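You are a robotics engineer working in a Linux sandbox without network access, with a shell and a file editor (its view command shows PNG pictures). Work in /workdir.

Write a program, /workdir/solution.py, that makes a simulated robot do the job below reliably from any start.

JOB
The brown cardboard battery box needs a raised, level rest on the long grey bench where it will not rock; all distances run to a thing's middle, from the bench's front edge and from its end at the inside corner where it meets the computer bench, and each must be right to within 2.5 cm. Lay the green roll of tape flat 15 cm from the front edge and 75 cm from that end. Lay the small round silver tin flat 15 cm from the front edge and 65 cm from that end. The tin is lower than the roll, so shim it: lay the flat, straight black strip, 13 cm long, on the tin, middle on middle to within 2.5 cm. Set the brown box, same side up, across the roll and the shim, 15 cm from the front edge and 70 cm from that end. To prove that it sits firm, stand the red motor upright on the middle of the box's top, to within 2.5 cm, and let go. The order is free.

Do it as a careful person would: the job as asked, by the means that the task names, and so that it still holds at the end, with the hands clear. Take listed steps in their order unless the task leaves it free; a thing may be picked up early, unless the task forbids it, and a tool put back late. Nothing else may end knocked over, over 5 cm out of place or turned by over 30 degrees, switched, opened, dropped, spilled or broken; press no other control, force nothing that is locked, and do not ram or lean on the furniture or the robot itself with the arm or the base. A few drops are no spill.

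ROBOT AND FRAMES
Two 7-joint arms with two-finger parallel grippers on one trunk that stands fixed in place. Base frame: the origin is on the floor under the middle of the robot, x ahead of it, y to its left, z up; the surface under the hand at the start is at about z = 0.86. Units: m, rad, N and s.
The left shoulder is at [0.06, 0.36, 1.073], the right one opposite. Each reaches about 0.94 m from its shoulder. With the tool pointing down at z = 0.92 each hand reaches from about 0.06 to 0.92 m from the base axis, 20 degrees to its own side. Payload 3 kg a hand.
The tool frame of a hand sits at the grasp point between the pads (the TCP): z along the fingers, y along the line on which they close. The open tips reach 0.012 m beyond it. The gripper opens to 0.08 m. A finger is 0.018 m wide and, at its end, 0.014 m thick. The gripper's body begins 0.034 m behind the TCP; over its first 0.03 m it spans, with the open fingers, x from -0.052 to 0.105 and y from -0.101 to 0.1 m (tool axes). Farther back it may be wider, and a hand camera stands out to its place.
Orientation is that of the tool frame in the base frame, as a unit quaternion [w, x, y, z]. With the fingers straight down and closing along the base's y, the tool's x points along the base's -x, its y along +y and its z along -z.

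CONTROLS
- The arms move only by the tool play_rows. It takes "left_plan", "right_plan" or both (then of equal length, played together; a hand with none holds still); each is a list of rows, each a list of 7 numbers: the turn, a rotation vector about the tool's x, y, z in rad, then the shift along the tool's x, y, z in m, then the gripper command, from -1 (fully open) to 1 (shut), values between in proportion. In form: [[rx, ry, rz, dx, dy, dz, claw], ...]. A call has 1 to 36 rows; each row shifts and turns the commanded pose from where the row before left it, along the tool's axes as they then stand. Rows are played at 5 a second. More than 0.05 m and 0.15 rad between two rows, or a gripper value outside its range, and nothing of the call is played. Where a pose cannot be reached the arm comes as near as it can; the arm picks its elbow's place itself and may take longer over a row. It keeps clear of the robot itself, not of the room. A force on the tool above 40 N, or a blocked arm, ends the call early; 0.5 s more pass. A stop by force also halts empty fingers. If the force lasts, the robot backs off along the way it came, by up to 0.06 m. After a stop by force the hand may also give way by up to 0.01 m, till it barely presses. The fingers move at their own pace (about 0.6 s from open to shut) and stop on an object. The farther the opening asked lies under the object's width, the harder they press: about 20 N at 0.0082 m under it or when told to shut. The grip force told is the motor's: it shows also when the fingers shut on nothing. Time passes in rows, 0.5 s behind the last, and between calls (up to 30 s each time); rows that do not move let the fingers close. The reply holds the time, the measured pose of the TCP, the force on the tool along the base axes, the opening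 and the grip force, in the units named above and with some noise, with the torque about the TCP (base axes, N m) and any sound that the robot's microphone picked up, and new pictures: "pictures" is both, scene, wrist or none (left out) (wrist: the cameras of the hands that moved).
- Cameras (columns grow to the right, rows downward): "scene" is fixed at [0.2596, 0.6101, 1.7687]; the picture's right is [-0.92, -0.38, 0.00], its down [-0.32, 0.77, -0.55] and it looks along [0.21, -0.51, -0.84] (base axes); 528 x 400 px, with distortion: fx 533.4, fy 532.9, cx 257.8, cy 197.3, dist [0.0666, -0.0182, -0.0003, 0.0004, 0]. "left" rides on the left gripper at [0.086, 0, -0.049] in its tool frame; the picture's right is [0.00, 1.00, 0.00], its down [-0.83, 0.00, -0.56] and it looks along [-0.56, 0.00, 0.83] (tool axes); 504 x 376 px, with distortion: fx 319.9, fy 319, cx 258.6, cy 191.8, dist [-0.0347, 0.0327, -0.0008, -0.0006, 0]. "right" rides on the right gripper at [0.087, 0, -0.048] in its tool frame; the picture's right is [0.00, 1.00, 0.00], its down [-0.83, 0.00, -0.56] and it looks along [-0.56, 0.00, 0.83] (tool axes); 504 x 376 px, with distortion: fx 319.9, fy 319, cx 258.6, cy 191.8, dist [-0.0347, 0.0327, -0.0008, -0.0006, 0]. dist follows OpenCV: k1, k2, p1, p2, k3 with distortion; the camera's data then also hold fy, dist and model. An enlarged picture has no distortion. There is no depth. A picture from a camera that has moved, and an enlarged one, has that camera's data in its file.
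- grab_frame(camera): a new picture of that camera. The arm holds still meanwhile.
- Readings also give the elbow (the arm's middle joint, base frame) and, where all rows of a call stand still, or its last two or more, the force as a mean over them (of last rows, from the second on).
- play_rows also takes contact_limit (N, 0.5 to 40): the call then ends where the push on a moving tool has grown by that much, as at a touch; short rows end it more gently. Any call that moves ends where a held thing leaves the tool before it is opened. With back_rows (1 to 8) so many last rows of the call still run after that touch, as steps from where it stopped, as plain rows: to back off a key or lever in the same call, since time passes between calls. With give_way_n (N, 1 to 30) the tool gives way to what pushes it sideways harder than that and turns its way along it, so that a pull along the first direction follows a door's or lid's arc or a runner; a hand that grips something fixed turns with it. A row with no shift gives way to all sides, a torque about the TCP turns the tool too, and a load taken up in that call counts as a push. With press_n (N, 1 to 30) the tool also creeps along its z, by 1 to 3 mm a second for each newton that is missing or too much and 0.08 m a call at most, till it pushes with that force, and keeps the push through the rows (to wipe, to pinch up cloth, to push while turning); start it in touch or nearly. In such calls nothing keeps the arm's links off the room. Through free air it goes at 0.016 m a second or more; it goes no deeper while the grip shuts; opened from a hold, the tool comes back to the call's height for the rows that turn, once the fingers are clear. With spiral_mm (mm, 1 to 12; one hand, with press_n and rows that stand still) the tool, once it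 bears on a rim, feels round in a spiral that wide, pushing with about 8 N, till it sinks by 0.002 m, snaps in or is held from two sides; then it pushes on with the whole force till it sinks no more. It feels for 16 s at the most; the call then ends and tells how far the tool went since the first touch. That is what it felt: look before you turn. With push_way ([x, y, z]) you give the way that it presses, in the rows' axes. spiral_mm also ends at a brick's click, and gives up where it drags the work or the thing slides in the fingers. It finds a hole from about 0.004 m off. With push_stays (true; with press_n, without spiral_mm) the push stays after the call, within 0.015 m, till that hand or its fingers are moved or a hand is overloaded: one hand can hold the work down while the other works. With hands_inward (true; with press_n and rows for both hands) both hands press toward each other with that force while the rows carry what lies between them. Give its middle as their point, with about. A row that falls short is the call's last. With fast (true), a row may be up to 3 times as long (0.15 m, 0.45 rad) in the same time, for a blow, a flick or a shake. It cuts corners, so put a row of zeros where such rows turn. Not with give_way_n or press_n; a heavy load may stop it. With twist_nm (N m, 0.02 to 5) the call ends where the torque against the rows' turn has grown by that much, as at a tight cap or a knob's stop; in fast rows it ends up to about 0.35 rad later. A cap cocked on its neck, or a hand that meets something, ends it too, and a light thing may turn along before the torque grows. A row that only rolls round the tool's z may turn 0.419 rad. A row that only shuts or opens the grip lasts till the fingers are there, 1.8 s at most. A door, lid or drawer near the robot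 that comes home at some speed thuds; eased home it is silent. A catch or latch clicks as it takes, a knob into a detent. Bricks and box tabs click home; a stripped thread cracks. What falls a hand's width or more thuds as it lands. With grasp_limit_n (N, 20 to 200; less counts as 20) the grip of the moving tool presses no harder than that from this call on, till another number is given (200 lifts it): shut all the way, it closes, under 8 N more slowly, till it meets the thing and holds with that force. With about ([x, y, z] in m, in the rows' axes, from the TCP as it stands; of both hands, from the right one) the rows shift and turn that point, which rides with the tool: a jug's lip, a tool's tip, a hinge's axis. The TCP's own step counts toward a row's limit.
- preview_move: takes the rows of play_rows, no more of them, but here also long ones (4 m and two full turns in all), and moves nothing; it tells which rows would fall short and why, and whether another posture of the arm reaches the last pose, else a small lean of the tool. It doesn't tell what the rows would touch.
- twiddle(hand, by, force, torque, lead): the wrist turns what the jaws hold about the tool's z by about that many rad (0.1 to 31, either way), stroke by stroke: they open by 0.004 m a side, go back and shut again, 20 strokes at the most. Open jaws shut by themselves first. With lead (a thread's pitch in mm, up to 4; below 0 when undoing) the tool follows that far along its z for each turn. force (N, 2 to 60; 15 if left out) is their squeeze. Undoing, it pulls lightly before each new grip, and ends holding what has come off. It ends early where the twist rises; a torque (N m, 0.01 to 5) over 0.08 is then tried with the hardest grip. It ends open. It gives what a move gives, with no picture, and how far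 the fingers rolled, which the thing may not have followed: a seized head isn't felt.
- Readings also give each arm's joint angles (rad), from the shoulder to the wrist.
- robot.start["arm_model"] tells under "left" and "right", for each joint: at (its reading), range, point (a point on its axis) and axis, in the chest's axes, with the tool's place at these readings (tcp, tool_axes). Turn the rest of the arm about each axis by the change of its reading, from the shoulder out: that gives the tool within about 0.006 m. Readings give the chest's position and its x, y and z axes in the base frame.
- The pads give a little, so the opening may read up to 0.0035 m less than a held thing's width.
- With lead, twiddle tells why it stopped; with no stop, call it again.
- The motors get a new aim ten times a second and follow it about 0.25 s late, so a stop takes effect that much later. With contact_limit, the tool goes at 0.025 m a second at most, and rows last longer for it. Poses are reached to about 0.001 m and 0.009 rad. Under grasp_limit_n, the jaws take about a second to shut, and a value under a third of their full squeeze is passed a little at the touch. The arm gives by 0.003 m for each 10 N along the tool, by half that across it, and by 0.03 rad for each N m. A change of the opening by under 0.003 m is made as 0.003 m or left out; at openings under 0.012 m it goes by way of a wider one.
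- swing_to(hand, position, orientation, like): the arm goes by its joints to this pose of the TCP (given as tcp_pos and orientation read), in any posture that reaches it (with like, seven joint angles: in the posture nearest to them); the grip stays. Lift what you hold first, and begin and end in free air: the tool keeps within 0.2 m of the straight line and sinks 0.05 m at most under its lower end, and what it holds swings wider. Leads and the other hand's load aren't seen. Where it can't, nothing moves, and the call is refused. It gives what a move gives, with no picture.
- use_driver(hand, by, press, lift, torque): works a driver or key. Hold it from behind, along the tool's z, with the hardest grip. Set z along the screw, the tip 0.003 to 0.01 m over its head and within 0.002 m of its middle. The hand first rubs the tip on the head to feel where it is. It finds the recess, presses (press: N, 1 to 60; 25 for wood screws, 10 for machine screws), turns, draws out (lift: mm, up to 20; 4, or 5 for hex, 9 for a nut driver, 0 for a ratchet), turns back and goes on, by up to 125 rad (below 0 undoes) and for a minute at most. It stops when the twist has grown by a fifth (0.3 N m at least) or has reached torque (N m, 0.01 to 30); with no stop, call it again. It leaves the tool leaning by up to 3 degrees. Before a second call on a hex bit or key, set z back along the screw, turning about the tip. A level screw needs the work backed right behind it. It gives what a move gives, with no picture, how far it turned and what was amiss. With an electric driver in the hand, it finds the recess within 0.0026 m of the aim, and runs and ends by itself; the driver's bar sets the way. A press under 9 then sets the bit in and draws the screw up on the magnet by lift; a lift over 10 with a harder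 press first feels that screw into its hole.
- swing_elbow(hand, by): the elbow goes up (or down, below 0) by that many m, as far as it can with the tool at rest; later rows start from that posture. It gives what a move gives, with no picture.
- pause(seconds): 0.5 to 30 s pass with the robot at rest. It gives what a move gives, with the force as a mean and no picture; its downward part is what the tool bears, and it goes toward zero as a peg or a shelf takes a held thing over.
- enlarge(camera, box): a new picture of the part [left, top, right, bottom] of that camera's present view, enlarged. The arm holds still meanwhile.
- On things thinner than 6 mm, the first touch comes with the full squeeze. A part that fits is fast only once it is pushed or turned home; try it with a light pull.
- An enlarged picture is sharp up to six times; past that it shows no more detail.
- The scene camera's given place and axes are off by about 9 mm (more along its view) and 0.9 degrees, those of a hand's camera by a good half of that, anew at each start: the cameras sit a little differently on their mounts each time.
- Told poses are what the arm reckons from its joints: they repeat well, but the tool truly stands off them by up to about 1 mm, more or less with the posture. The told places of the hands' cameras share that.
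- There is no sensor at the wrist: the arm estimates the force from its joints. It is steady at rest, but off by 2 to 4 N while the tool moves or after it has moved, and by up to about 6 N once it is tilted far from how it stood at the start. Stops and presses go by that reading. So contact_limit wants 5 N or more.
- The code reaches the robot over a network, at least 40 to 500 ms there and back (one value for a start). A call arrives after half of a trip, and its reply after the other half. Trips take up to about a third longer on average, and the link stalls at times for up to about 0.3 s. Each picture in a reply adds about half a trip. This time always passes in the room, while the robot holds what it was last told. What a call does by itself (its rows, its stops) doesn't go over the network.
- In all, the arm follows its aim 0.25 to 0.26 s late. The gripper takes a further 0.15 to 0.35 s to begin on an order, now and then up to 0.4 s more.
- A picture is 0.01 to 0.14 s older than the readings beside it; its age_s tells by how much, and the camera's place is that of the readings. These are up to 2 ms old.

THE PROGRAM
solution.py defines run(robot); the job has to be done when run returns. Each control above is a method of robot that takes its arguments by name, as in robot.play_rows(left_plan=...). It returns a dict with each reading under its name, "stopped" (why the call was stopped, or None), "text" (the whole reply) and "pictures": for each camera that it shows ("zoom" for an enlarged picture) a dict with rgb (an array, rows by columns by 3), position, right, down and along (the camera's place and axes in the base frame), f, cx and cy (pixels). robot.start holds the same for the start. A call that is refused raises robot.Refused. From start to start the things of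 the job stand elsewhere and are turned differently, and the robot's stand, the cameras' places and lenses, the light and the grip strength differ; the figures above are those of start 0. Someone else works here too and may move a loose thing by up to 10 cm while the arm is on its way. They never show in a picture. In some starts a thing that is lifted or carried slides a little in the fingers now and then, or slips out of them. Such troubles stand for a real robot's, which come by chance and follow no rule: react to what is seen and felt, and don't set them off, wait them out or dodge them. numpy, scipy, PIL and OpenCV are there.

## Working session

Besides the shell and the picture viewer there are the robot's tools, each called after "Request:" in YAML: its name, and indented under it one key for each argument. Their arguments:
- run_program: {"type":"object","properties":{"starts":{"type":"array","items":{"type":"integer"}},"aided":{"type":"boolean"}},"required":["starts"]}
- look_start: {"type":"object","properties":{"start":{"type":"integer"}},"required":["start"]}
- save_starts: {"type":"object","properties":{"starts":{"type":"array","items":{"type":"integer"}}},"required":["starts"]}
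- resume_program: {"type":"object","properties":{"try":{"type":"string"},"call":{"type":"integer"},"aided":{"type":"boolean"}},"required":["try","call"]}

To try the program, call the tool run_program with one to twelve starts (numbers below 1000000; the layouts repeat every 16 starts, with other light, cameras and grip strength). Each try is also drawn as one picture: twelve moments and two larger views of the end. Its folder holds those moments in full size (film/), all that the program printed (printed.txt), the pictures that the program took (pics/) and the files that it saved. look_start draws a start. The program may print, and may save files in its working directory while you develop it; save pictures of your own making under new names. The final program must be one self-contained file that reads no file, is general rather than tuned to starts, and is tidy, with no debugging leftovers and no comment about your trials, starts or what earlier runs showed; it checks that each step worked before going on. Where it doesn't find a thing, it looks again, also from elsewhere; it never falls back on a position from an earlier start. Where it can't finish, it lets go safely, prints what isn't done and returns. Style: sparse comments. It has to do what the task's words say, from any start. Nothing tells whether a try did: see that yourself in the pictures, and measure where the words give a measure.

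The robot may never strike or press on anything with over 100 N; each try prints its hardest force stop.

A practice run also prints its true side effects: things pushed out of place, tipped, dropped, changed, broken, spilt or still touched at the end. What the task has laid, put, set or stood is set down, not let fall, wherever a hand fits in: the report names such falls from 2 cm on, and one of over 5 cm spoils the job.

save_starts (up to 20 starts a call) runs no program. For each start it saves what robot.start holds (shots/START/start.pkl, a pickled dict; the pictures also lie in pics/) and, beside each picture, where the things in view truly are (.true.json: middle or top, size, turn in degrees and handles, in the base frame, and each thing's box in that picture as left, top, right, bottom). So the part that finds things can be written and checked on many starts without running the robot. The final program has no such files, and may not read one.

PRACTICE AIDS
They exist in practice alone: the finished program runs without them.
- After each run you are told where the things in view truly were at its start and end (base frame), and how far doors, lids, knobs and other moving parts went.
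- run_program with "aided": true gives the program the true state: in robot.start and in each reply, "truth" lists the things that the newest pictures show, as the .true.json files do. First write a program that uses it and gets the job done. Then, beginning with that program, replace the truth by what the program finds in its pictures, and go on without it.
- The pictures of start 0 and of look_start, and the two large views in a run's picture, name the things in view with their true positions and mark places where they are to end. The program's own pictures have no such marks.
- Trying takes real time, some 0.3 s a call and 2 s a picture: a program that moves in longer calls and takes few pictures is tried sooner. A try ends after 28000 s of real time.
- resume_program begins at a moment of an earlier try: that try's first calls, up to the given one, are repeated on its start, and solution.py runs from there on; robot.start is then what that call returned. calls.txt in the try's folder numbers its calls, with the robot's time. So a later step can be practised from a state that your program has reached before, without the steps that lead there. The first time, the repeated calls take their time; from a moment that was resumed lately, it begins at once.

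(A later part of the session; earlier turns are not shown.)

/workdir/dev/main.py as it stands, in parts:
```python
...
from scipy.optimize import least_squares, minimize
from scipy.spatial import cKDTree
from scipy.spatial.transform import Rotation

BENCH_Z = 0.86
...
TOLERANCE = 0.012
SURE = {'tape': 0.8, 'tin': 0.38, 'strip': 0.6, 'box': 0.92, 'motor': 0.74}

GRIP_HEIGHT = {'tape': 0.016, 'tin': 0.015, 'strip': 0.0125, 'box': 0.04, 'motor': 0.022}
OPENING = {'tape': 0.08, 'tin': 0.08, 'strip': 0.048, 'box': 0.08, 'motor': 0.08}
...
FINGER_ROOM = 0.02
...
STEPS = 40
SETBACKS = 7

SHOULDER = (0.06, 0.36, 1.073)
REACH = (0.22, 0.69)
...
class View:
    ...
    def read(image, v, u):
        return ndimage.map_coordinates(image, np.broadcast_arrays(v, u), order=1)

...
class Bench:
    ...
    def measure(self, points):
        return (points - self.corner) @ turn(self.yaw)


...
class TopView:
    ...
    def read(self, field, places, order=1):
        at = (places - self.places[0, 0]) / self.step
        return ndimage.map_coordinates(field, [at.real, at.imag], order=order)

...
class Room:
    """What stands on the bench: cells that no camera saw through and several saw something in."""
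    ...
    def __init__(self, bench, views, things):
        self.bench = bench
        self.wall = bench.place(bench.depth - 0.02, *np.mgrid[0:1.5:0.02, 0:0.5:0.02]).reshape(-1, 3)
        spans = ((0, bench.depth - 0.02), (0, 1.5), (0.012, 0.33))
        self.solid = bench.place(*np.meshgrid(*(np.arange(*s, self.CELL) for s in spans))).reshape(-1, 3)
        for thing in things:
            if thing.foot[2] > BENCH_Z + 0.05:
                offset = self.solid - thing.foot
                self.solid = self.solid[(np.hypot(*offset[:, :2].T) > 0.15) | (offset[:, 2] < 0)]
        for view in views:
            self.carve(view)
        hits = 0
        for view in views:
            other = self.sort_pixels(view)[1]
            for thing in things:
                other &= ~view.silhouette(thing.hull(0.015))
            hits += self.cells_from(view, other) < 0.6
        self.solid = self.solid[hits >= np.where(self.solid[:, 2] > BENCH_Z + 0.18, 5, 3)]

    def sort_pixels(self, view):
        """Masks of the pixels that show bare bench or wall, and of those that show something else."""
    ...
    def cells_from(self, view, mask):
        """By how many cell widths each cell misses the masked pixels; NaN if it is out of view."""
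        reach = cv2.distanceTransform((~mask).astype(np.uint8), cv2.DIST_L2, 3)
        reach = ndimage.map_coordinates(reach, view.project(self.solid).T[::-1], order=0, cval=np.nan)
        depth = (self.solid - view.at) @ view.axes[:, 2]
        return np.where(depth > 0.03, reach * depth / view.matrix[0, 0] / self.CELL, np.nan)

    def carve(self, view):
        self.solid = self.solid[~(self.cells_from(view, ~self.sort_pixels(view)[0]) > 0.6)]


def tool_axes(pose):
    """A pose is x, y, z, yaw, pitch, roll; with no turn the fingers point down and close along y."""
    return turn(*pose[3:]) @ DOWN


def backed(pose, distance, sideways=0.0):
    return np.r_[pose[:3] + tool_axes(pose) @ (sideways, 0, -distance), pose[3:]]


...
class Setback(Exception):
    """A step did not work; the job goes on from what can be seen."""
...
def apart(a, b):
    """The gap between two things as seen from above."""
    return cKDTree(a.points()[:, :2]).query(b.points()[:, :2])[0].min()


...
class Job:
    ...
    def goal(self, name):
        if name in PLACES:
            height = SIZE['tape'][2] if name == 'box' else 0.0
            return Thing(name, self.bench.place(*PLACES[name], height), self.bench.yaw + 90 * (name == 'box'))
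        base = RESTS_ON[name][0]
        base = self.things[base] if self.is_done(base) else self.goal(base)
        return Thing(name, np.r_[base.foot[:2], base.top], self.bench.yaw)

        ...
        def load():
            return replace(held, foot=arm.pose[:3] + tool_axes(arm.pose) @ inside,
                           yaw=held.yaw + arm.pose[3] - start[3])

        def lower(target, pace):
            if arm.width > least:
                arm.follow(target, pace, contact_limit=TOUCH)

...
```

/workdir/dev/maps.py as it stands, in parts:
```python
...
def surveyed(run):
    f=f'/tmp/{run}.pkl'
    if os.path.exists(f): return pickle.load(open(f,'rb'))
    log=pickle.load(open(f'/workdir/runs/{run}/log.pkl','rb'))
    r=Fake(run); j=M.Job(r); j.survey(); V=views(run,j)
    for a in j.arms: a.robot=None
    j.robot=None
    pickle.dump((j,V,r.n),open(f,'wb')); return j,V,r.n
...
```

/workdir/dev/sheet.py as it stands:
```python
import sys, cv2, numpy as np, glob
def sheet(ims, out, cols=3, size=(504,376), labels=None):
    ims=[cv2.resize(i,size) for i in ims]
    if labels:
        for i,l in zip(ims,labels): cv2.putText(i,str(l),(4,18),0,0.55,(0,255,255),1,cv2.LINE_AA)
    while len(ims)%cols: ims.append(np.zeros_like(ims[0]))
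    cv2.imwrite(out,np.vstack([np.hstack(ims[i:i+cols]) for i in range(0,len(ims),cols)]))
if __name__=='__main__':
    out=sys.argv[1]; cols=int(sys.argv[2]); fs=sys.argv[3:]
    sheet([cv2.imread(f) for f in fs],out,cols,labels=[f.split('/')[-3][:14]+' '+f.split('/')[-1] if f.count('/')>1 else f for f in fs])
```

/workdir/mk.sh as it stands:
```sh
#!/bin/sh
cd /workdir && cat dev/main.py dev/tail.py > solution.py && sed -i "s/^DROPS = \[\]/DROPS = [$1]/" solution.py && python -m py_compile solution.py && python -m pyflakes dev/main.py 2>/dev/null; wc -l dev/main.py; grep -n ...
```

```bash
cd /workdir && sed -n 800,1200p dev/main.py
```

```text
        views = []
        for shift in ((0, 0, 0), (-0.04, 0.03, 0.02), (0.02, -0.04, -0.02)):
            for arm in self.arms:
                views += self.tour(arm, [arm.mirrored(p) + (*shift, 0, 0, 0) for p in SURVEY])
            front = find_front(views)
            if front:
                for from_front, y, yaw in CORNER_LOOKS:
                    arm = self.arms[1]
                    arm.move(np.r_[front.place(from_front, y, 0.45) + shift, yaw, 5, 0])
                    views.append(arm.look())
                arm.move(arm.rest)
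                self.bench = find_end(views, front)
            if self.bench:
                break
        else:
            raise Lost('the bench and its corner cannot be found')
        for name in SEARCH_ORDER:
            found = [thing for view in views for thing in self.candidates(view, name)]
            if found and self.is_sure(max(found, key=lambda t: t.score)):
                self.things[name] = max(found, key=lambda t: t.score)
                self.unsure.discard(name)
        self.room = Room(self.bench, views, self.things.values())

    def tour(self, arm, poses):
        """Pictures from several poses, from which the hand's camera is calibrated as well."""
        views = [arm.look()]
        arm.move(np.r_[poses[0][:3], arm.pose[3:]])
        for pose in poses:
            arm.move(pose)
            views.append(arm.look())
        arm.move(arm.rest)
        arm.camera = calibrate(views)
        return views

    def candidates(self, view, name):
        rests = [self.things[n] for n in RESTS_ON[name] if n in self.things and name in self.things
                 and gap(self.things[n].foot, self.things[name].foot) < 0.15]
        for rest in [None, *rests]:
            z = rest.top if rest else BENCH_Z
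            if name == 'tin':
                found = find_tin(view, z)
            elif name == 'strip':
                found = find_strip(view, z)
            elif name == 'box':
                found = find_box(view)
            else:
                found = find_coloured(view, name, z)
            for thing in found:
                from_front, from_end, height = self.bench.measure(thing.foot)
                borne = rest.under(thing.foot, 0.005) if rest else not any(
                    r.under(thing.foot, -0.005) for r in rests)
                if (borne and 0 < from_front < self.bench.depth and from_end > 0
                        and -0.015 < height < 0.2 and view.shows(thing.points()) > 0.6):
                    yield thing

    @staticmethod
    def is_sure(thing, share=1.0):
        return thing.score > share * SURE[thing.name]

    def exposure(self, view, thing):
        for other in self.things.values():
            if other.top > thing.top + 0.002:
                view = view.without(other.hull())
        points = thing.points()
        head = points[(points - thing.foot) @ thing.axes[:, 0] > 0.035] if thing.name == 'strip' else points
        return min(view.shows(points), view.shows(head))

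    def sighting(self, view, name, exposed):
        """The best candidate; a weak one counts only where the thing was last."""
        last, found = self.things.get(name), []
        for thing in self.candidates(view, name):
            away = gap(thing.foot, last.foot) if last else np.inf
            if away > 0.02:
                if self.is_sure(thing) and (away < 0.17 or name in self.unsure):
                    found.append(thing)
            elif self.is_sure(thing, 0.6 if exposed else 1) and (exposed or name in self.unsure):
                found.append(thing)
        return max(found, key=lambda t: t.score, default=None)

    def observe(self, arm, names):
        """Look, and note where these things are now or that they are not where they were."""
        view = arm.look()
        for name in (n for n in SEARCH_ORDER if n in names):
            last = self.things.get(name)
            exposed = last is not None and self.exposure(view, last) > 0.6
            thing = self.sighting(view, name, exposed)
            if thing:
                if name == 'box' and last:
                    thing.face(last.yaw)
                self.things[name] = thing
                self.unsure.discard(name)
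            elif exposed:
                self.unsure.add(name)
        if view.at[2] > BENCH_Z + 0.2 and arm.pose[4] > -20:
            self.room.carve(view)

    def search(self, name):
        """Look for a thing around where it was last, then along the bench."""
        spots = [self.bench.place(0.25, from_end) for from_end in (0.75, 1.05, 0.5)]
        spots = [self.things[name].foot] * (name in self.things) + spots
        for spot, yaw in itertools.product(spots, (0, -70, 45, -35)):
            arm = self.arms[0 if spot[1] > 0 else 1]
            yaw *= arm.sign
            tcp = np.r_[spot[:2], BENCH_Z + 0.33] - 0.05 * turn(yaw)[:, 0]
            self.go(arm, self.raised(arm, np.r_[tcp, yaw, 10, 0]))
            self.observe(arm, ORDER)
            if name not in self.unsure:
                return
        raise Lost(f'the {name} cannot be found')

    # -- planning

    def obstacles(self, without=None, above=0.0):
        things = [t.points() for t in self.things.values() if t.name != without]
        points = np.vstack([self.room.solid, *things])
        return points[points[:, 2] > above]

    def permitted(self, arm, pose):
        """The nearest pose that is within reach and keeps off the wall."""
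        over = self.bench.measure(body_corners(pose))[:, 0].max() - (self.bench.depth - 0.035)
        return arm.within_reach(np.r_[pose[:3] - max(over, 0) * turn(self.bench.yaw)[:, 0], pose[3:]])

    def awkwardness(self, arm, hold, thing, points):
        pose = hold.pose(thing, arm)
        if not (arm.reaches(pose) and arm.reaches(backed(pose, 0.08))):
            return np.inf
        if body_corners(pose)[:, 2].min() < BENCH_Z + 0.005:
            return np.inf
        room = clearances(points, pose, hand_parts(OPENING[thing.name]))
        crowding = np.linalg.norm(np.maximum(0.025 - room, 0)) / 0.01
        if crowding > 15:
            return np.inf
        stretch = max(np.linalg.norm(arm.stretch(pose)) - 0.55, 0) * 8
        failed = sum(3 * np.exp(-(((pose - p) / (0.03, 0.03, 0.03, 30, 15, 15)) ** 2).sum())
                     for p in self.mishaps)
        return crowding + stretch + failed + 0.2 * (pose[3] / 90) ** 2

    def plan(self, thing, goal, arms):
        """The arm and the holds with most room at both ends, or None."""
        name, plans = thing.name, []
        spins = range(0, 360, 15) if name in ROUND else (0, 180)
        around = [near(np.vstack([self.obstacles(name, t.foot[2] + 0.003), self.room.wall]), t.foot, 0.3)
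                  for t in (thing, goal)]
        for arm, lean, shift in itertools.product(arms, LEANS[name], SHIFTS.get(name, [0])):
            holds = [Hold(spin, lean, shift) for spin in spins]
            costs = [np.array([self.awkwardness(arm, hold, t, points) for hold in holds])
                     for t, points in zip((thing, goal), around)]
            yaws = [np.array([hold.pose(t, arm)[3] for hold in holds]) for t in (thing, goal)]
            total = costs[0][:, None] + costs[1] + 0.15 * ((yaws[0][:, None] - yaws[1]) / 90) ** 2
            i, j = np.unravel_index(total.argmin(), total.shape)
            extra = (lean / 18) ** 2 + (shift / 0.033) ** 2
            plans.append(Plan(arm, holds[i], holds[j], total[i, j] + extra))
        best = min(plans, key=lambda plan: plan.cost)
        return best if np.isfinite(best.cost) else None

    def route(self, arm, end, load=None):
        """A way to a pose that rises over what is between; a load is kept low."""
        start, parts, margin = arm.pose, hand_parts(arm.width), 0.025 if load else 0.05
        if load:
            x, y, z = ((load.hull() - start[:3]) @ tool_axes(start)).T
            parts = np.vstack([parts, (x.min(), x.max(), abs(y).max(), z.max(), 0)])
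        points = near(self.obstacles(load and load.name), (start + end) / 2, gap(start, end) / 2 + 0.3)
        margin = np.minimum.reduce([clearances(points, pose, parts) - 0.003 for pose in (start, end)]
                                   + [np.full(len(points), margin)])
        share = np.linspace(0, 1, int(max(gap(start, end) / 0.015, abs(end - start)[3:].max() / 4)) + 2)
        falloff = abs(share[:, None] - share) * gap(start, end) * 1.5
        routes = []
        aside = np.outer(np.sin(np.pi * share), np.cross(end[:3] - start[:3], UP))
        for (begin, finish), bow in itertools.product(((0, 1), (0.5, 1), (0, 0.5)), BOWS if load else [0]):
            turned = np.clip((share - begin) / (finish - begin), 0, 1)
            path = start + (end - start) * np.repeat(np.c_[share, turned], 3, axis=1)
            path[:, :3] += bow * aside
            lowest = min(start[2], end[2]) - path[:, 2] if load else 0 * share
            lowest[[0, -1]] = 0
            rises = []
            for pose, low in zip(path, lowest):
                beside, ahead = offsets(points, pose, parts)
                rises.append((margin - ahead)[beside < margin].max(initial=low))
            heights = path[:, 2] + (np.array(rises) - falloff).max(1)
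            rises = np.minimum(np.maximum.accumulate(heights), np.maximum.accumulate(heights[::-1])[::-1])
            rises -= path[:, 2]
            cost = rises.mean() + 0.002 * (1 - finish + begin) + 0.02 * abs(bow)
            routes.append((cost, list(map(backed, path, rises))))
        return [self.permitted(arm, pose) for pose in min(routes, key=lambda r: r[0])[1]] + [end]

    def free_spot(self, thing):
        """Somewhere near on the bare bench, clear of the rest, that both hands reach."""
        spots = self.bench.place(*np.mgrid[0.1:self.bench.depth - 0.1:0.02, 0.4:1.2:0.02]).reshape(-1, 3)
        taken = np.vstack([self.obstacles(thing.name), *(self.goal(n).points() for n in ORDER[:4])])
        room = cKDTree(taken[:, :2]).query(spots[:, :2])[0] - SIZE[thing.name][0] / 2
        far = np.max([np.hypot(*(spots - arm.shoulder)[:, :2].T) for arm in self.arms], axis=0)
        cost = (np.hypot(*(spots - thing.foot)[:, :2].T) + 20 * np.maximum(0.04 - room, 0)
                + 3 * np.maximum(far - 0.7, 0))
        return Thing(thing.name, spots[cost.argmin()], thing.yaw)

    # -- what is to be done

    def goal(self, name):
        if name in PLACES:
            height = SIZE['tape'][2] if name == 'box' else 0.0
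            return Thing(name, self.bench.place(*PLACES[name], height), self.bench.yaw + 90 * (name == 'box'))
        base = RESTS_ON[name][0]
        base = self.things[base] if self.is_done(base) else self.goal(base)
        return Thing(name, np.r_[base.foot[:2], base.top], self.bench.yaw)

    def is_done(self, name):
        if name in self.unsure:
            return False
        thing, goal = self.things[name], self.goal(name)
        square = name in ROUND or abs(wrap(thing.yaw - goal.yaw, 0, 180)) < 15
        return (gap(thing.foot, goal.foot) < TOLERANCE and abs(thing.foot[2] - goal.foot[2]) < 0.007
                and square and thing.tilt < 5)

    def undone(self):
        return [name for name in ORDER if not self.is_done(name)]

    def lying_on(self, name):
        return [t for t in self.things.values() if name in self.things and covers(t, self.things[name])]

    def next_move(self, name):
        """The thing to move for this one's sake, and where to."""
        thing, goal = self.things[name], self.goal(name)
        later = [self.things[n] for n in ORDER[ORDER.index(name) + 1:] if n in self.things]
        blockers = [t for t in later if t.top > goal.foot[2] - 0.002 and apart(t, goal) < FINGER_ROOM]
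        if self.setbacks[name] in (3, 5):
            blockers += [t for t in self.things.values()
                         if t is not thing and apart(t, thing) < 0.75 * FINGER_ROOM and not covers(thing, t)]
        first = blockers[-1] if blockers and name not in self.unsure else thing
        while upper := self.lying_on(first.name):
            first = upper[0]
        return first, goal if first is thing else self.free_spot(first)

    # -- moving things

    def go(self, arm, pose):
        for other in self.arms:
            if other is not arm:
                self.park(other)
        arm.move(self.route(arm, pose))

    def park(self, arm):
        if np.linalg.norm(arm.pose[:3] - arm.rest[:3]) > 0.02:
            arm.move(self.route(arm, arm.rest) if self.room else arm.rest)
            arm.raise_elbow()

    def raised(self, arm, pose):
        beside, ahead = offsets(near(self.obstacles(), pose, 0.3), pose, hand_parts(0.08))
        rise = (0.02 - ahead)[beside < 0.01].max(initial=0)
        return self.permitted(arm, backed(pose, min(rise, 0.1)))

    def lookout(self, arm, pose):
        """Back from a grasp, high enough to clear everything and see all around the thing."""
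        return self.raised(arm, backed(pose, 0.17, 0.055))

    def withdraw(self, arm):
        """Let go, back out along the fingers, then open wide."""
        if arm.claw > 0.9:
            arm.jaws(min(arm.width + 0.012, 0.08))
        top = self.permitted(arm, backed(arm.pose, max(BENCH_Z + 0.18 - arm.pose[2], 0.08)))
        arm.follow([backed(arm.pose, 0.05), top], 0.02)
        arm.jaws(0.08)

    def confirm(self, arm, name, leeway):
        """A thing that was missed at a spot and then seen there from elsewhere is only in glare."""
        last = self.things[name]
        self.observe(arm, [name])
        if name in self.unsure:
            if any(gap(last.foot, spot) < 0.01 for spot in self.glare):
                self.unsure.discard(name)
            self.glare.append(last.foot)
        if name in self.unsure or gap(self.things[name].foot, last.foot) > leeway:
            raise Setback(f'the {name} is not where it was')
        return self.things[name]

    def grasp(self, plan, name):
        arm, thing = plan.arm, self.things[name]
        pose = plan.take.pose(thing, arm)
        hover = thing.top + 0.035 - pose[2]
        self.go(arm, self.permitted(arm, backed(pose, 0.16)))
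        arm.jaws(OPENING[name])
        self.feel_towards(arm, [self.permitted(arm, backed(pose, 0.08)), backed(pose, hover)], 0.02, pose)
        pose = plan.take.pose(self.confirm(arm, name, 0.015), arm)
        self.feel_towards(arm, [backed(pose, hover - 0.01), pose], 0.004, pose)
        arm.jaws(0)
        width = arm.width
        if not WIDTH[name][0] < width < WIDTH[name][1]:
            self.mishaps.append(pose)
            self.unsure.add(name)
            arm.jaws(OPENING[name])
            raise Setback(f'the fingers closed to {width:.3f} m on the {name}')

    def feel_towards(self, arm, path, pace, aim):
        arm.follow(path, pace, contact_limit=TOUCH)
        if np.linalg.norm(arm.pose[:3] - path[-1][:3]) > 0.004:
            self.mishaps.append(aim)
            raise Setback(f'the {arm.side} hand met something on its way down')

    def carry(self, arm, held, pose):
        """Take a held thing to a pose and lower it until it touches; if that fails, put it back."""
        start, least = arm.pose, arm.width - 0.006
        inside = (held.foot - start[:3]) @ tool_axes(start)

        def load():
            return replace(held, foot=arm.pose[:3] + tool_axes(arm.pose) @ inside,
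                           yaw=held.yaw + arm.pose[3] - start[3])

        def lower(target, pace):
            if arm.width > least:
                arm.follow(target, pace, contact_limit=TOUCH)

        def take_to(end):
            arm.move(backed(arm.pose, LIFT), 0.012)
            arm.move(self.route(arm, backed(end, LIFT), load()))
            lower(backed(end, 0.012), 0.005)
            lower(end - (0, 0, 0.03, 0, 0, 0), 0.002)

        try:
            take_to(pose)
        except Setback:
            if arm.width > least:
                try:
                    take_to(start)
                except Setback:
                    lower(arm.pose - (0, 0, load().foot[2] - BENCH_Z + 0.01, 0, 0, 0), 0.003)
                raise
        finally:
            self.things[held.name] = load()
            self.unsure.add(held.name)
        if arm.width <= least:
            raise Setback(f'the {held.name} slipped out of the fingers')

    def transfer(self, thing, goal):
        name = thing.name
        plan = self.plan(thing, goal, self.arms)
        if plan is None:
            goal = self.free_spot(thing)
            plan = self.plan(thing, goal, self.arms)
        if plan is None:
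            raise Setback(f'no hand can get at the {name}')
        arm = plan.arm
        self.go(arm, self.lookout(arm, plan.take.pose(thing, arm)))
        thing = self.confirm(arm, name, 0.03)
        plan = self.plan(thing, goal, [arm]) or plan
        try:
            self.grasp(plan, name)
            self.carry(arm, self.things[name], plan.leave.pose(goal, arm))
        finally:
            self.withdraw(arm)
        felt = self.things[name].foot[2]
        if felt < goal.foot[2] - 0.008 - 0.15 * abs(plan.leave.shift):
            self.unsure.update(t.name for t in self.things.values() if covers(goal, t) and t.top > felt)
            goal.foot[2] = felt
        self.things[name] = goal
        self.go(arm, self.lookout(arm, plan.leave.pose(goal, arm)))
        self.observe(arm, ORDER)

    def step(self, name):
        missing = [n for n in SEARCH_ORDER if n in self.unsure and not self.lying_on(n)]
        if missing:
            self.search(missing[0])
        else:
            self.transfer(*self.next_move(name))

    def work(self):
        for _ in range(STEPS):
            name = next(iter(self.undone()), None)
            if name is None or self.setbacks[name] >= SETBACKS:
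                return
            try:
                self.step(name)
            except Setback as setback:
                self.setbacks[name] += 1
                print(f'Setback: {setback}.')


def run(robot):
    job = Job(robot)
    try:
        job.survey()
        job.work()
    except (Setback, Lost, robot.Refused) as reason:
        print(f'Giving up: {reason}.')
    for arm in job.arms:
        try:
            job.park(arm)
        except (Setback, robot.Refused) as reason:
            print(f'Not parked: {reason}.')
    todo = job.undone()
    print('Not done: ' + ', '.join(todo) + '.' if todo else 'The job is done.')
```

```bash
cd /workdir && cp dev/main.py dev/main_011.py && python - <<'E'
p='dev/main.py'
s=open(p).read()
def rep(a,b):
    global s
    assert s.count(a)==1,(a,s.count(a))
    s=s.replace(a,b)
rep("""from scipy.spatial import cKDTree
""","""from scipy.sparse.csgraph import connected_components
from scipy.spatial import cKDTree
""")
rep("""SURE = {'tape': 0.8, 'tin': 0.38, 'strip': 0.6, 'box': 0.92, 'motor': 0.74}
""","""SURE = {'tape': 0.8, 'tin': 0.38, 'strip': 0.6, 'box': 0.92, 'motor': 0.74}
LIKELY = {'tape': 0.68, 'tin': 0.23, 'strip': 0.36, 'box': 0.75, 'motor': 0.63}
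""")
rep("""    @staticmethod
    def is_sure(thing, share=1.0):
        return thing.score > share * SURE[thing.name]

""","")
rep("""            if found and self.is_sure(max(found, key=lambda t: t.score)):
                self.things[name] = max(found, key=lambda t: t.score)
                self.unsure.discard(name)
""","""            best = max(found, key=lambda t: t.score, default=None)
            if best and best.score > SURE[name]:
                self.things[name] = best
                self.unsure.discard(name)
""")
rep("""                if self.is_sure(thing) and (away < 0.17 or name in self.unsure):
                    found.append(thing)
            elif self.is_sure(thing, 0.6 if exposed else 1) and (exposed or name in self.unsure):
""","""                if thing.score > SURE[name] and (away < 0.17 or name in self.unsure):
                    found.append(thing)
            elif thing.score > (LIKELY if exposed else SURE)[name] and (exposed or name in self.unsure):
""")
rep("""        self.solid = self.solid[hits >= np.where(self.solid[:, 2] > BENCH_Z + 0.18, 5, 3)]
""","""        self.solid = self.solid[hits >= np.where(self.solid[:, 2] > BENCH_Z + 0.18, 5, 3)]
        self.sweep()
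""")
rep("""        self.solid = self.solid[~(self.cells_from(view, ~self.sort_pixels(view)[0]) > 0.6)]
""","""        self.solid = self.solid[~(self.cells_from(view, ~self.sort_pixels(view)[0]) > 0.6)]

    def sweep(self):
        \"\"\"Forget specks that hang in the air.\"\"\"
        tree = cKDTree(self.solid)
        clumps = connected_components(tree.sparse_distance_matrix(tree, 2.5 * self.CELL))[1]
        self.solid = self.solid[(np.bincount(clumps)[clumps] > 10) | (self.solid[:, 2] < BENCH_Z + 0.06)]
""")
rep("""            self.room.carve(view)

    def search""","""            self.room.carve(view)
            self.room.sweep()

    def search""")
rep("""        blockers = [t for t in later if t.top > goal.foot[2] - 0.002 and apart(t, goal) < FINGER_ROOM]
        if self.setbacks[name] in (3, 5):
""","""        blockers = [t for t in later if t.top > goal.foot[2] - 0.002
                    and apart(t, goal) < FINGER_ROOM * (2 if self.setbacks[t.name] >= JAMMED[0] else 1)]
        if self.setbacks[name] in JAMMED:
""")
rep("""SETBACKS = 7
""","""SETBACKS = 7
JAMMED = (3, 5)
""")
rep("""            lower(backed(end, 0.012), 0.005)
""","""            lower(end + (0, 0, 0.012, 0, 0, 0), 0.005)
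""")
rep("""        if arm.width <= least:
            raise Setback(f'the {held.name} slipped out of the fingers')
""","""        if arm.width <= least:
            if held.name == 'box':  # heavy enough to knock its neighbours aside
                self.unsure.update(t.name for t in self.things.values()
                                   if t.name != 'tin' and apart(t, load()) < 0.03)
            raise Setback(f'the {held.name} slipped out of the fingers')
""")
open(p,'w').write(s)
E
./mk.sh; cat dev/maps.py | head -60; ls runs | tail -30; cat t7.py
```

```text
1200 dev/main.py
1205:DROPS = []
import sys,os; sys.path.insert(0,'/workdir/dev')
from replay import *
def surveyed(run):
    f=f'/tmp/{run}.pkl'
    if os.path.exists(f): return pickle.load(open(f,'rb'))
    log=pickle.load(open(f'/workdir/runs/{run}/log.pkl','rb'))
    r=Fake(run); j=M.Job(r); j.survey(); V=views(run,j)
    for a in j.arms: a.robot=None
    j.robot=None
    pickle.dump((j,V,r.n),open(f,'wb')); return j,V,r.n
def draw(room,b):
    solid=~room.free&(room.hits>=3)
    k=6; pts=room.solid; H=np.zeros(solid.shape[:2]); q=b.measure(pts); np.maximum.at(H,(np.round(q[:,0]*100).astype(int),np.round(q[:,1]*100).astype(int)),q[:,2]*100)
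    m=cv2.resize(cv2.applyColorMap((H*7.9).astype(np.uint8),cv2.COLORMAP_TURBO),None,fx=k,fy=k,interpolation=0)
    P=lambda x,y:(int((y+.83+.005)*100*k),int((x-.2+.005)*100*k))
    cv2.line(m,P(.245,.07),P(.333,.29),(255,255,255),1); cv2.line(m,P(.62,.06),P(.62,.30),(255,255,255),1); cv2.line(m,P(.465,.38),P(.35,-.13),(200,200,200),1)
    return m[:,150:900]
002_start1
003_start0
004_start0
005_start0
006_start0
006_start1
006_start12
006_start13
006_start14
006_start4
006_start5
006_start7
007_start0
007_start12
008_start12
008_start14
008_start4
008_start5
009_start14
009_start2
009_start3
009_start5
010_start6
010_start8
010_start9
011_start10
011_start11
011_start15
import numpy as np; np.set_printoptions(linewidth=200)
import sys; sys.path.insert(0,'dev')
from maps import *
import time
for run in ['009_start2','009_start3','009_start5','009_start14']:
    t=time.time(); j,V,n=surveyed(run); print(run,'survey %.1fs'%(time.time()-t),len(j.room.solid))
    th=j.things['strip']; goal=j.goal('strip'); arm=j.arms[1]
    pts=M.near(np.vstack([j.obstacles('strip',th.foot[2]+.003),j.room.wall]),th.foot,.3)
    for sh in (0,-.023,-.048):
        for spin in (0,180):
            h=M.Hold(spin,0,sh); p=h.pose(th,arm)
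            if abs(p[3]-90)<20: print(sh,'cost %.2f'%j.awkwardness(arm,h,th,pts),'clear %.3f'%M.clearances(pts,p,M.hand_parts(.048)).min())
    t=time.time(); pl=j.plan(th,goal,j.arms); print(pl.take,pl.leave,'%.2f %.1fs'%(pl.cost,time.time()-t))
    th=j.things['box']; goal=j.goal('box'); t=time.time(); pl=j.plan(th,goal,j.arms); arm=pl.arm
    arm.pose=M.backed(pl.take.pose(th,arm),.035); arm.width=.074
    p=np.array(j.route(arm,M.backed(pl.leave.pose(goal,arm),.035),M.replace(th,foot=th.foot+.035*M.UP)))
    print(((p[::2,2]-.86-.04)*100).round().astype(int),p[::2,3].round().astype(int),((p[::2,0]-j.bench.corner[0])*100).round().astype(int),'%.1fs'%(time.time()-t))
```

```bash
cd /workdir && cat dev/replay.py && ls /tmp/*.pkl; cat > t10.py <<'E'
import numpy as np; np.set_printoptions(linewidth=200,precision=3,suppress=True)
import sys; sys.path.insert(0,'dev')
from maps import *
import time
from scipy.spatial import cKDTree
for run in sys.argv[1:]:
    old=M.Room.sweep; M.Room.sweep=lambda s:None
    j,V,n=surveyed(run); M.Room.sweep=old
    before=j.room.solid.copy(); t=time.time(); j.room.sweep(); dt=time.time()-t
    d=cKDTree(j.room.solid).query(before)[0]; gone=before[d>0]
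    q=j.bench.measure(gone)+(0.2,-0.83,0.86)
    print(run,len(before),len(j.room.solid),'%.2fs'%dt); print(q.round(2).tolist())
E
python t10.py 011_start10 011_start11 011_start15 010_start6 010_start9 009_start2 009_start3
```

```text
"""Replays a logged try offline: the program gets the logged replies while its calls match in kind."""
import sys,pickle,time; sys.path.insert(0,'/workdir/dev')
import numpy as np, cv2
import main as M
from sheet import sheet
NAMES={'tape':'insulating tape','tin':'solder paste tin','strip':'frame arm','box':'battery box','motor':'brushless motor'}
class End(BaseException): pass
class Fake:
    class Refused(Exception): pass
    def __init__(s,run,upto=10**9):
        s.log=pickle.load(open(f'/workdir/runs/{run}/log.pkl','rb')); s.start=s.log[0][2]; s.n=0; s.upto=upto
    def __getattr__(s,name):
        def call(**kw):
            s.n+=1
            if s.n>=len(s.log) or s.n>s.upto or s.log[s.n][0]!=name: raise End(s.n)
            return s.log[s.n][2]
        return call
def replay(run,upto=10**9):
    r=Fake(run,upto); j=M.Job(r)
    try: j.survey(); j.work()
    except End as e: pass
    return j,r
def views(run,job=None):
    """All views of a log, with call number and truth."""
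    log=pickle.load(open(f'/workdir/runs/{run}/log.pkl','rb')); out=[]; st=log[0][2]
    for n,(name,kw,r) in enumerate(log):
        if 'left_tcp_pos' in r: st=r
        if name=='grab_frame':
            h=kw['camera']; v=M.View(r['pictures'][h],np.array(st[h+'_tcp_pos']),M.Rotation.from_quat(np.roll(st[h+'_orientation'],-1)).as_matrix(),st[h+'_grip_width'])
            v.n,v.hand=n,h; v.truth={k:t for k,nm in NAMES.items() for t in r.get('truth',[]) if t['name']==nm}
            if job: v.develop(*job.arms[h=='right'].camera)
            out.append(v)
    return out
def heightmap(room,k=5):
    solid=~room.free&(room.hits>=3); H=(solid*(np.arange(solid.shape[2])+1)).max(2)
    return cv2.resize(cv2.applyColorMap((H*7.9).astype(np.uint8),cv2.COLORMAP_TURBO),None,fx=k,fy=k,interpolation=0)
/tmp/009_start14.pkl
/tmp/009_start2.pkl
/tmp/009_start3.pkl
/tmp/009_start5.pkl
/tmp/010_start8.pkl
/tmp/010_start9.pkl
/tmp/D.pkl
/tmp/log.pkl
011_start10 12382 12379 0.48s
[[0.28, -0.43, 0.96], [0.31, 0.35, 1.14], [0.31, 0.36, 1.13]]
011_start11 12304 12291 0.45s
[[0.32, -0.52, 1.02], [0.28, -0.44, 0.94], [0.29, -0.44, 0.94], [0.29, -0.43, 0.95], [0.29, -0.43, 0.96], [0.3, -0.43, 0.95], [0.3, -0.43, 0.96], [0.44, -0.34, 1.07], [0.44, -0.34, 1.08], [0.45, -0.34, 1.07], [0.26, 0.53, 0.96], [0.26, 0.54, 0.96], [0.26, 0.55, 0.96]]
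011_start15 12747 12740 0.51s
[[0.32, -0.53, 1.03], [0.31, 0.35, 1.15], [0.24, 0.48, 0.99], [0.25, 0.49, 0.98], [0.25, 0.5, 0.96], [0.25, 0.51, 0.95], [0.25, 0.52, 0.94]]
010_start6 13456 13449 0.53s
[[0.32, -0.55, 1.02], [0.32, -0.54, 1.03], [0.3, -0.46, 1.01], [0.3, -0.46, 1.02], [0.3, -0.45, 1.02], [0.3, -0.45, 1.03], [0.34, 0.25, 1.11]]
010_start9 12207 12202 0.48s
[[0.33, -0.57, 1.0], [0.33, -0.57, 1.01], [0.32, -0.56, 1.02], [0.32, -0.56, 1.03], [0.33, -0.56, 1.03]]
009_start2 12432 12413 0.51s
[[0.58, -0.64, 0.96], [0.32, -0.55, 1.02], [0.32, -0.55, 1.03], [0.33, -0.55, 1.02], [0.33, -0.55, 1.03], [0.32, -0.54, 1.03], [0.32, -0.53, 1.03], [0.3, -0.45, 1.01], [0.31, -0.45, 1.03], [0.46, -0.36, 1.08], [0.46, -0.36, 1.09], [0.47, -0.36, 1.08], [0.47, -0.36, 1.09], [0.42, 0.49, 0.97], [0.43, 0.49, 0.97], [0.44, 0.49, 0.97], [0.42, 0.5, 0.96], [0.43, 0.5, 0.96], [0.44, 0.5, 0.96]]
009_start3 12976 12973 0.56s
[[0.32, -0.54, 1.02], [0.32, -0.54, 1.03], [0.32, 0.28, 1.15]]
```

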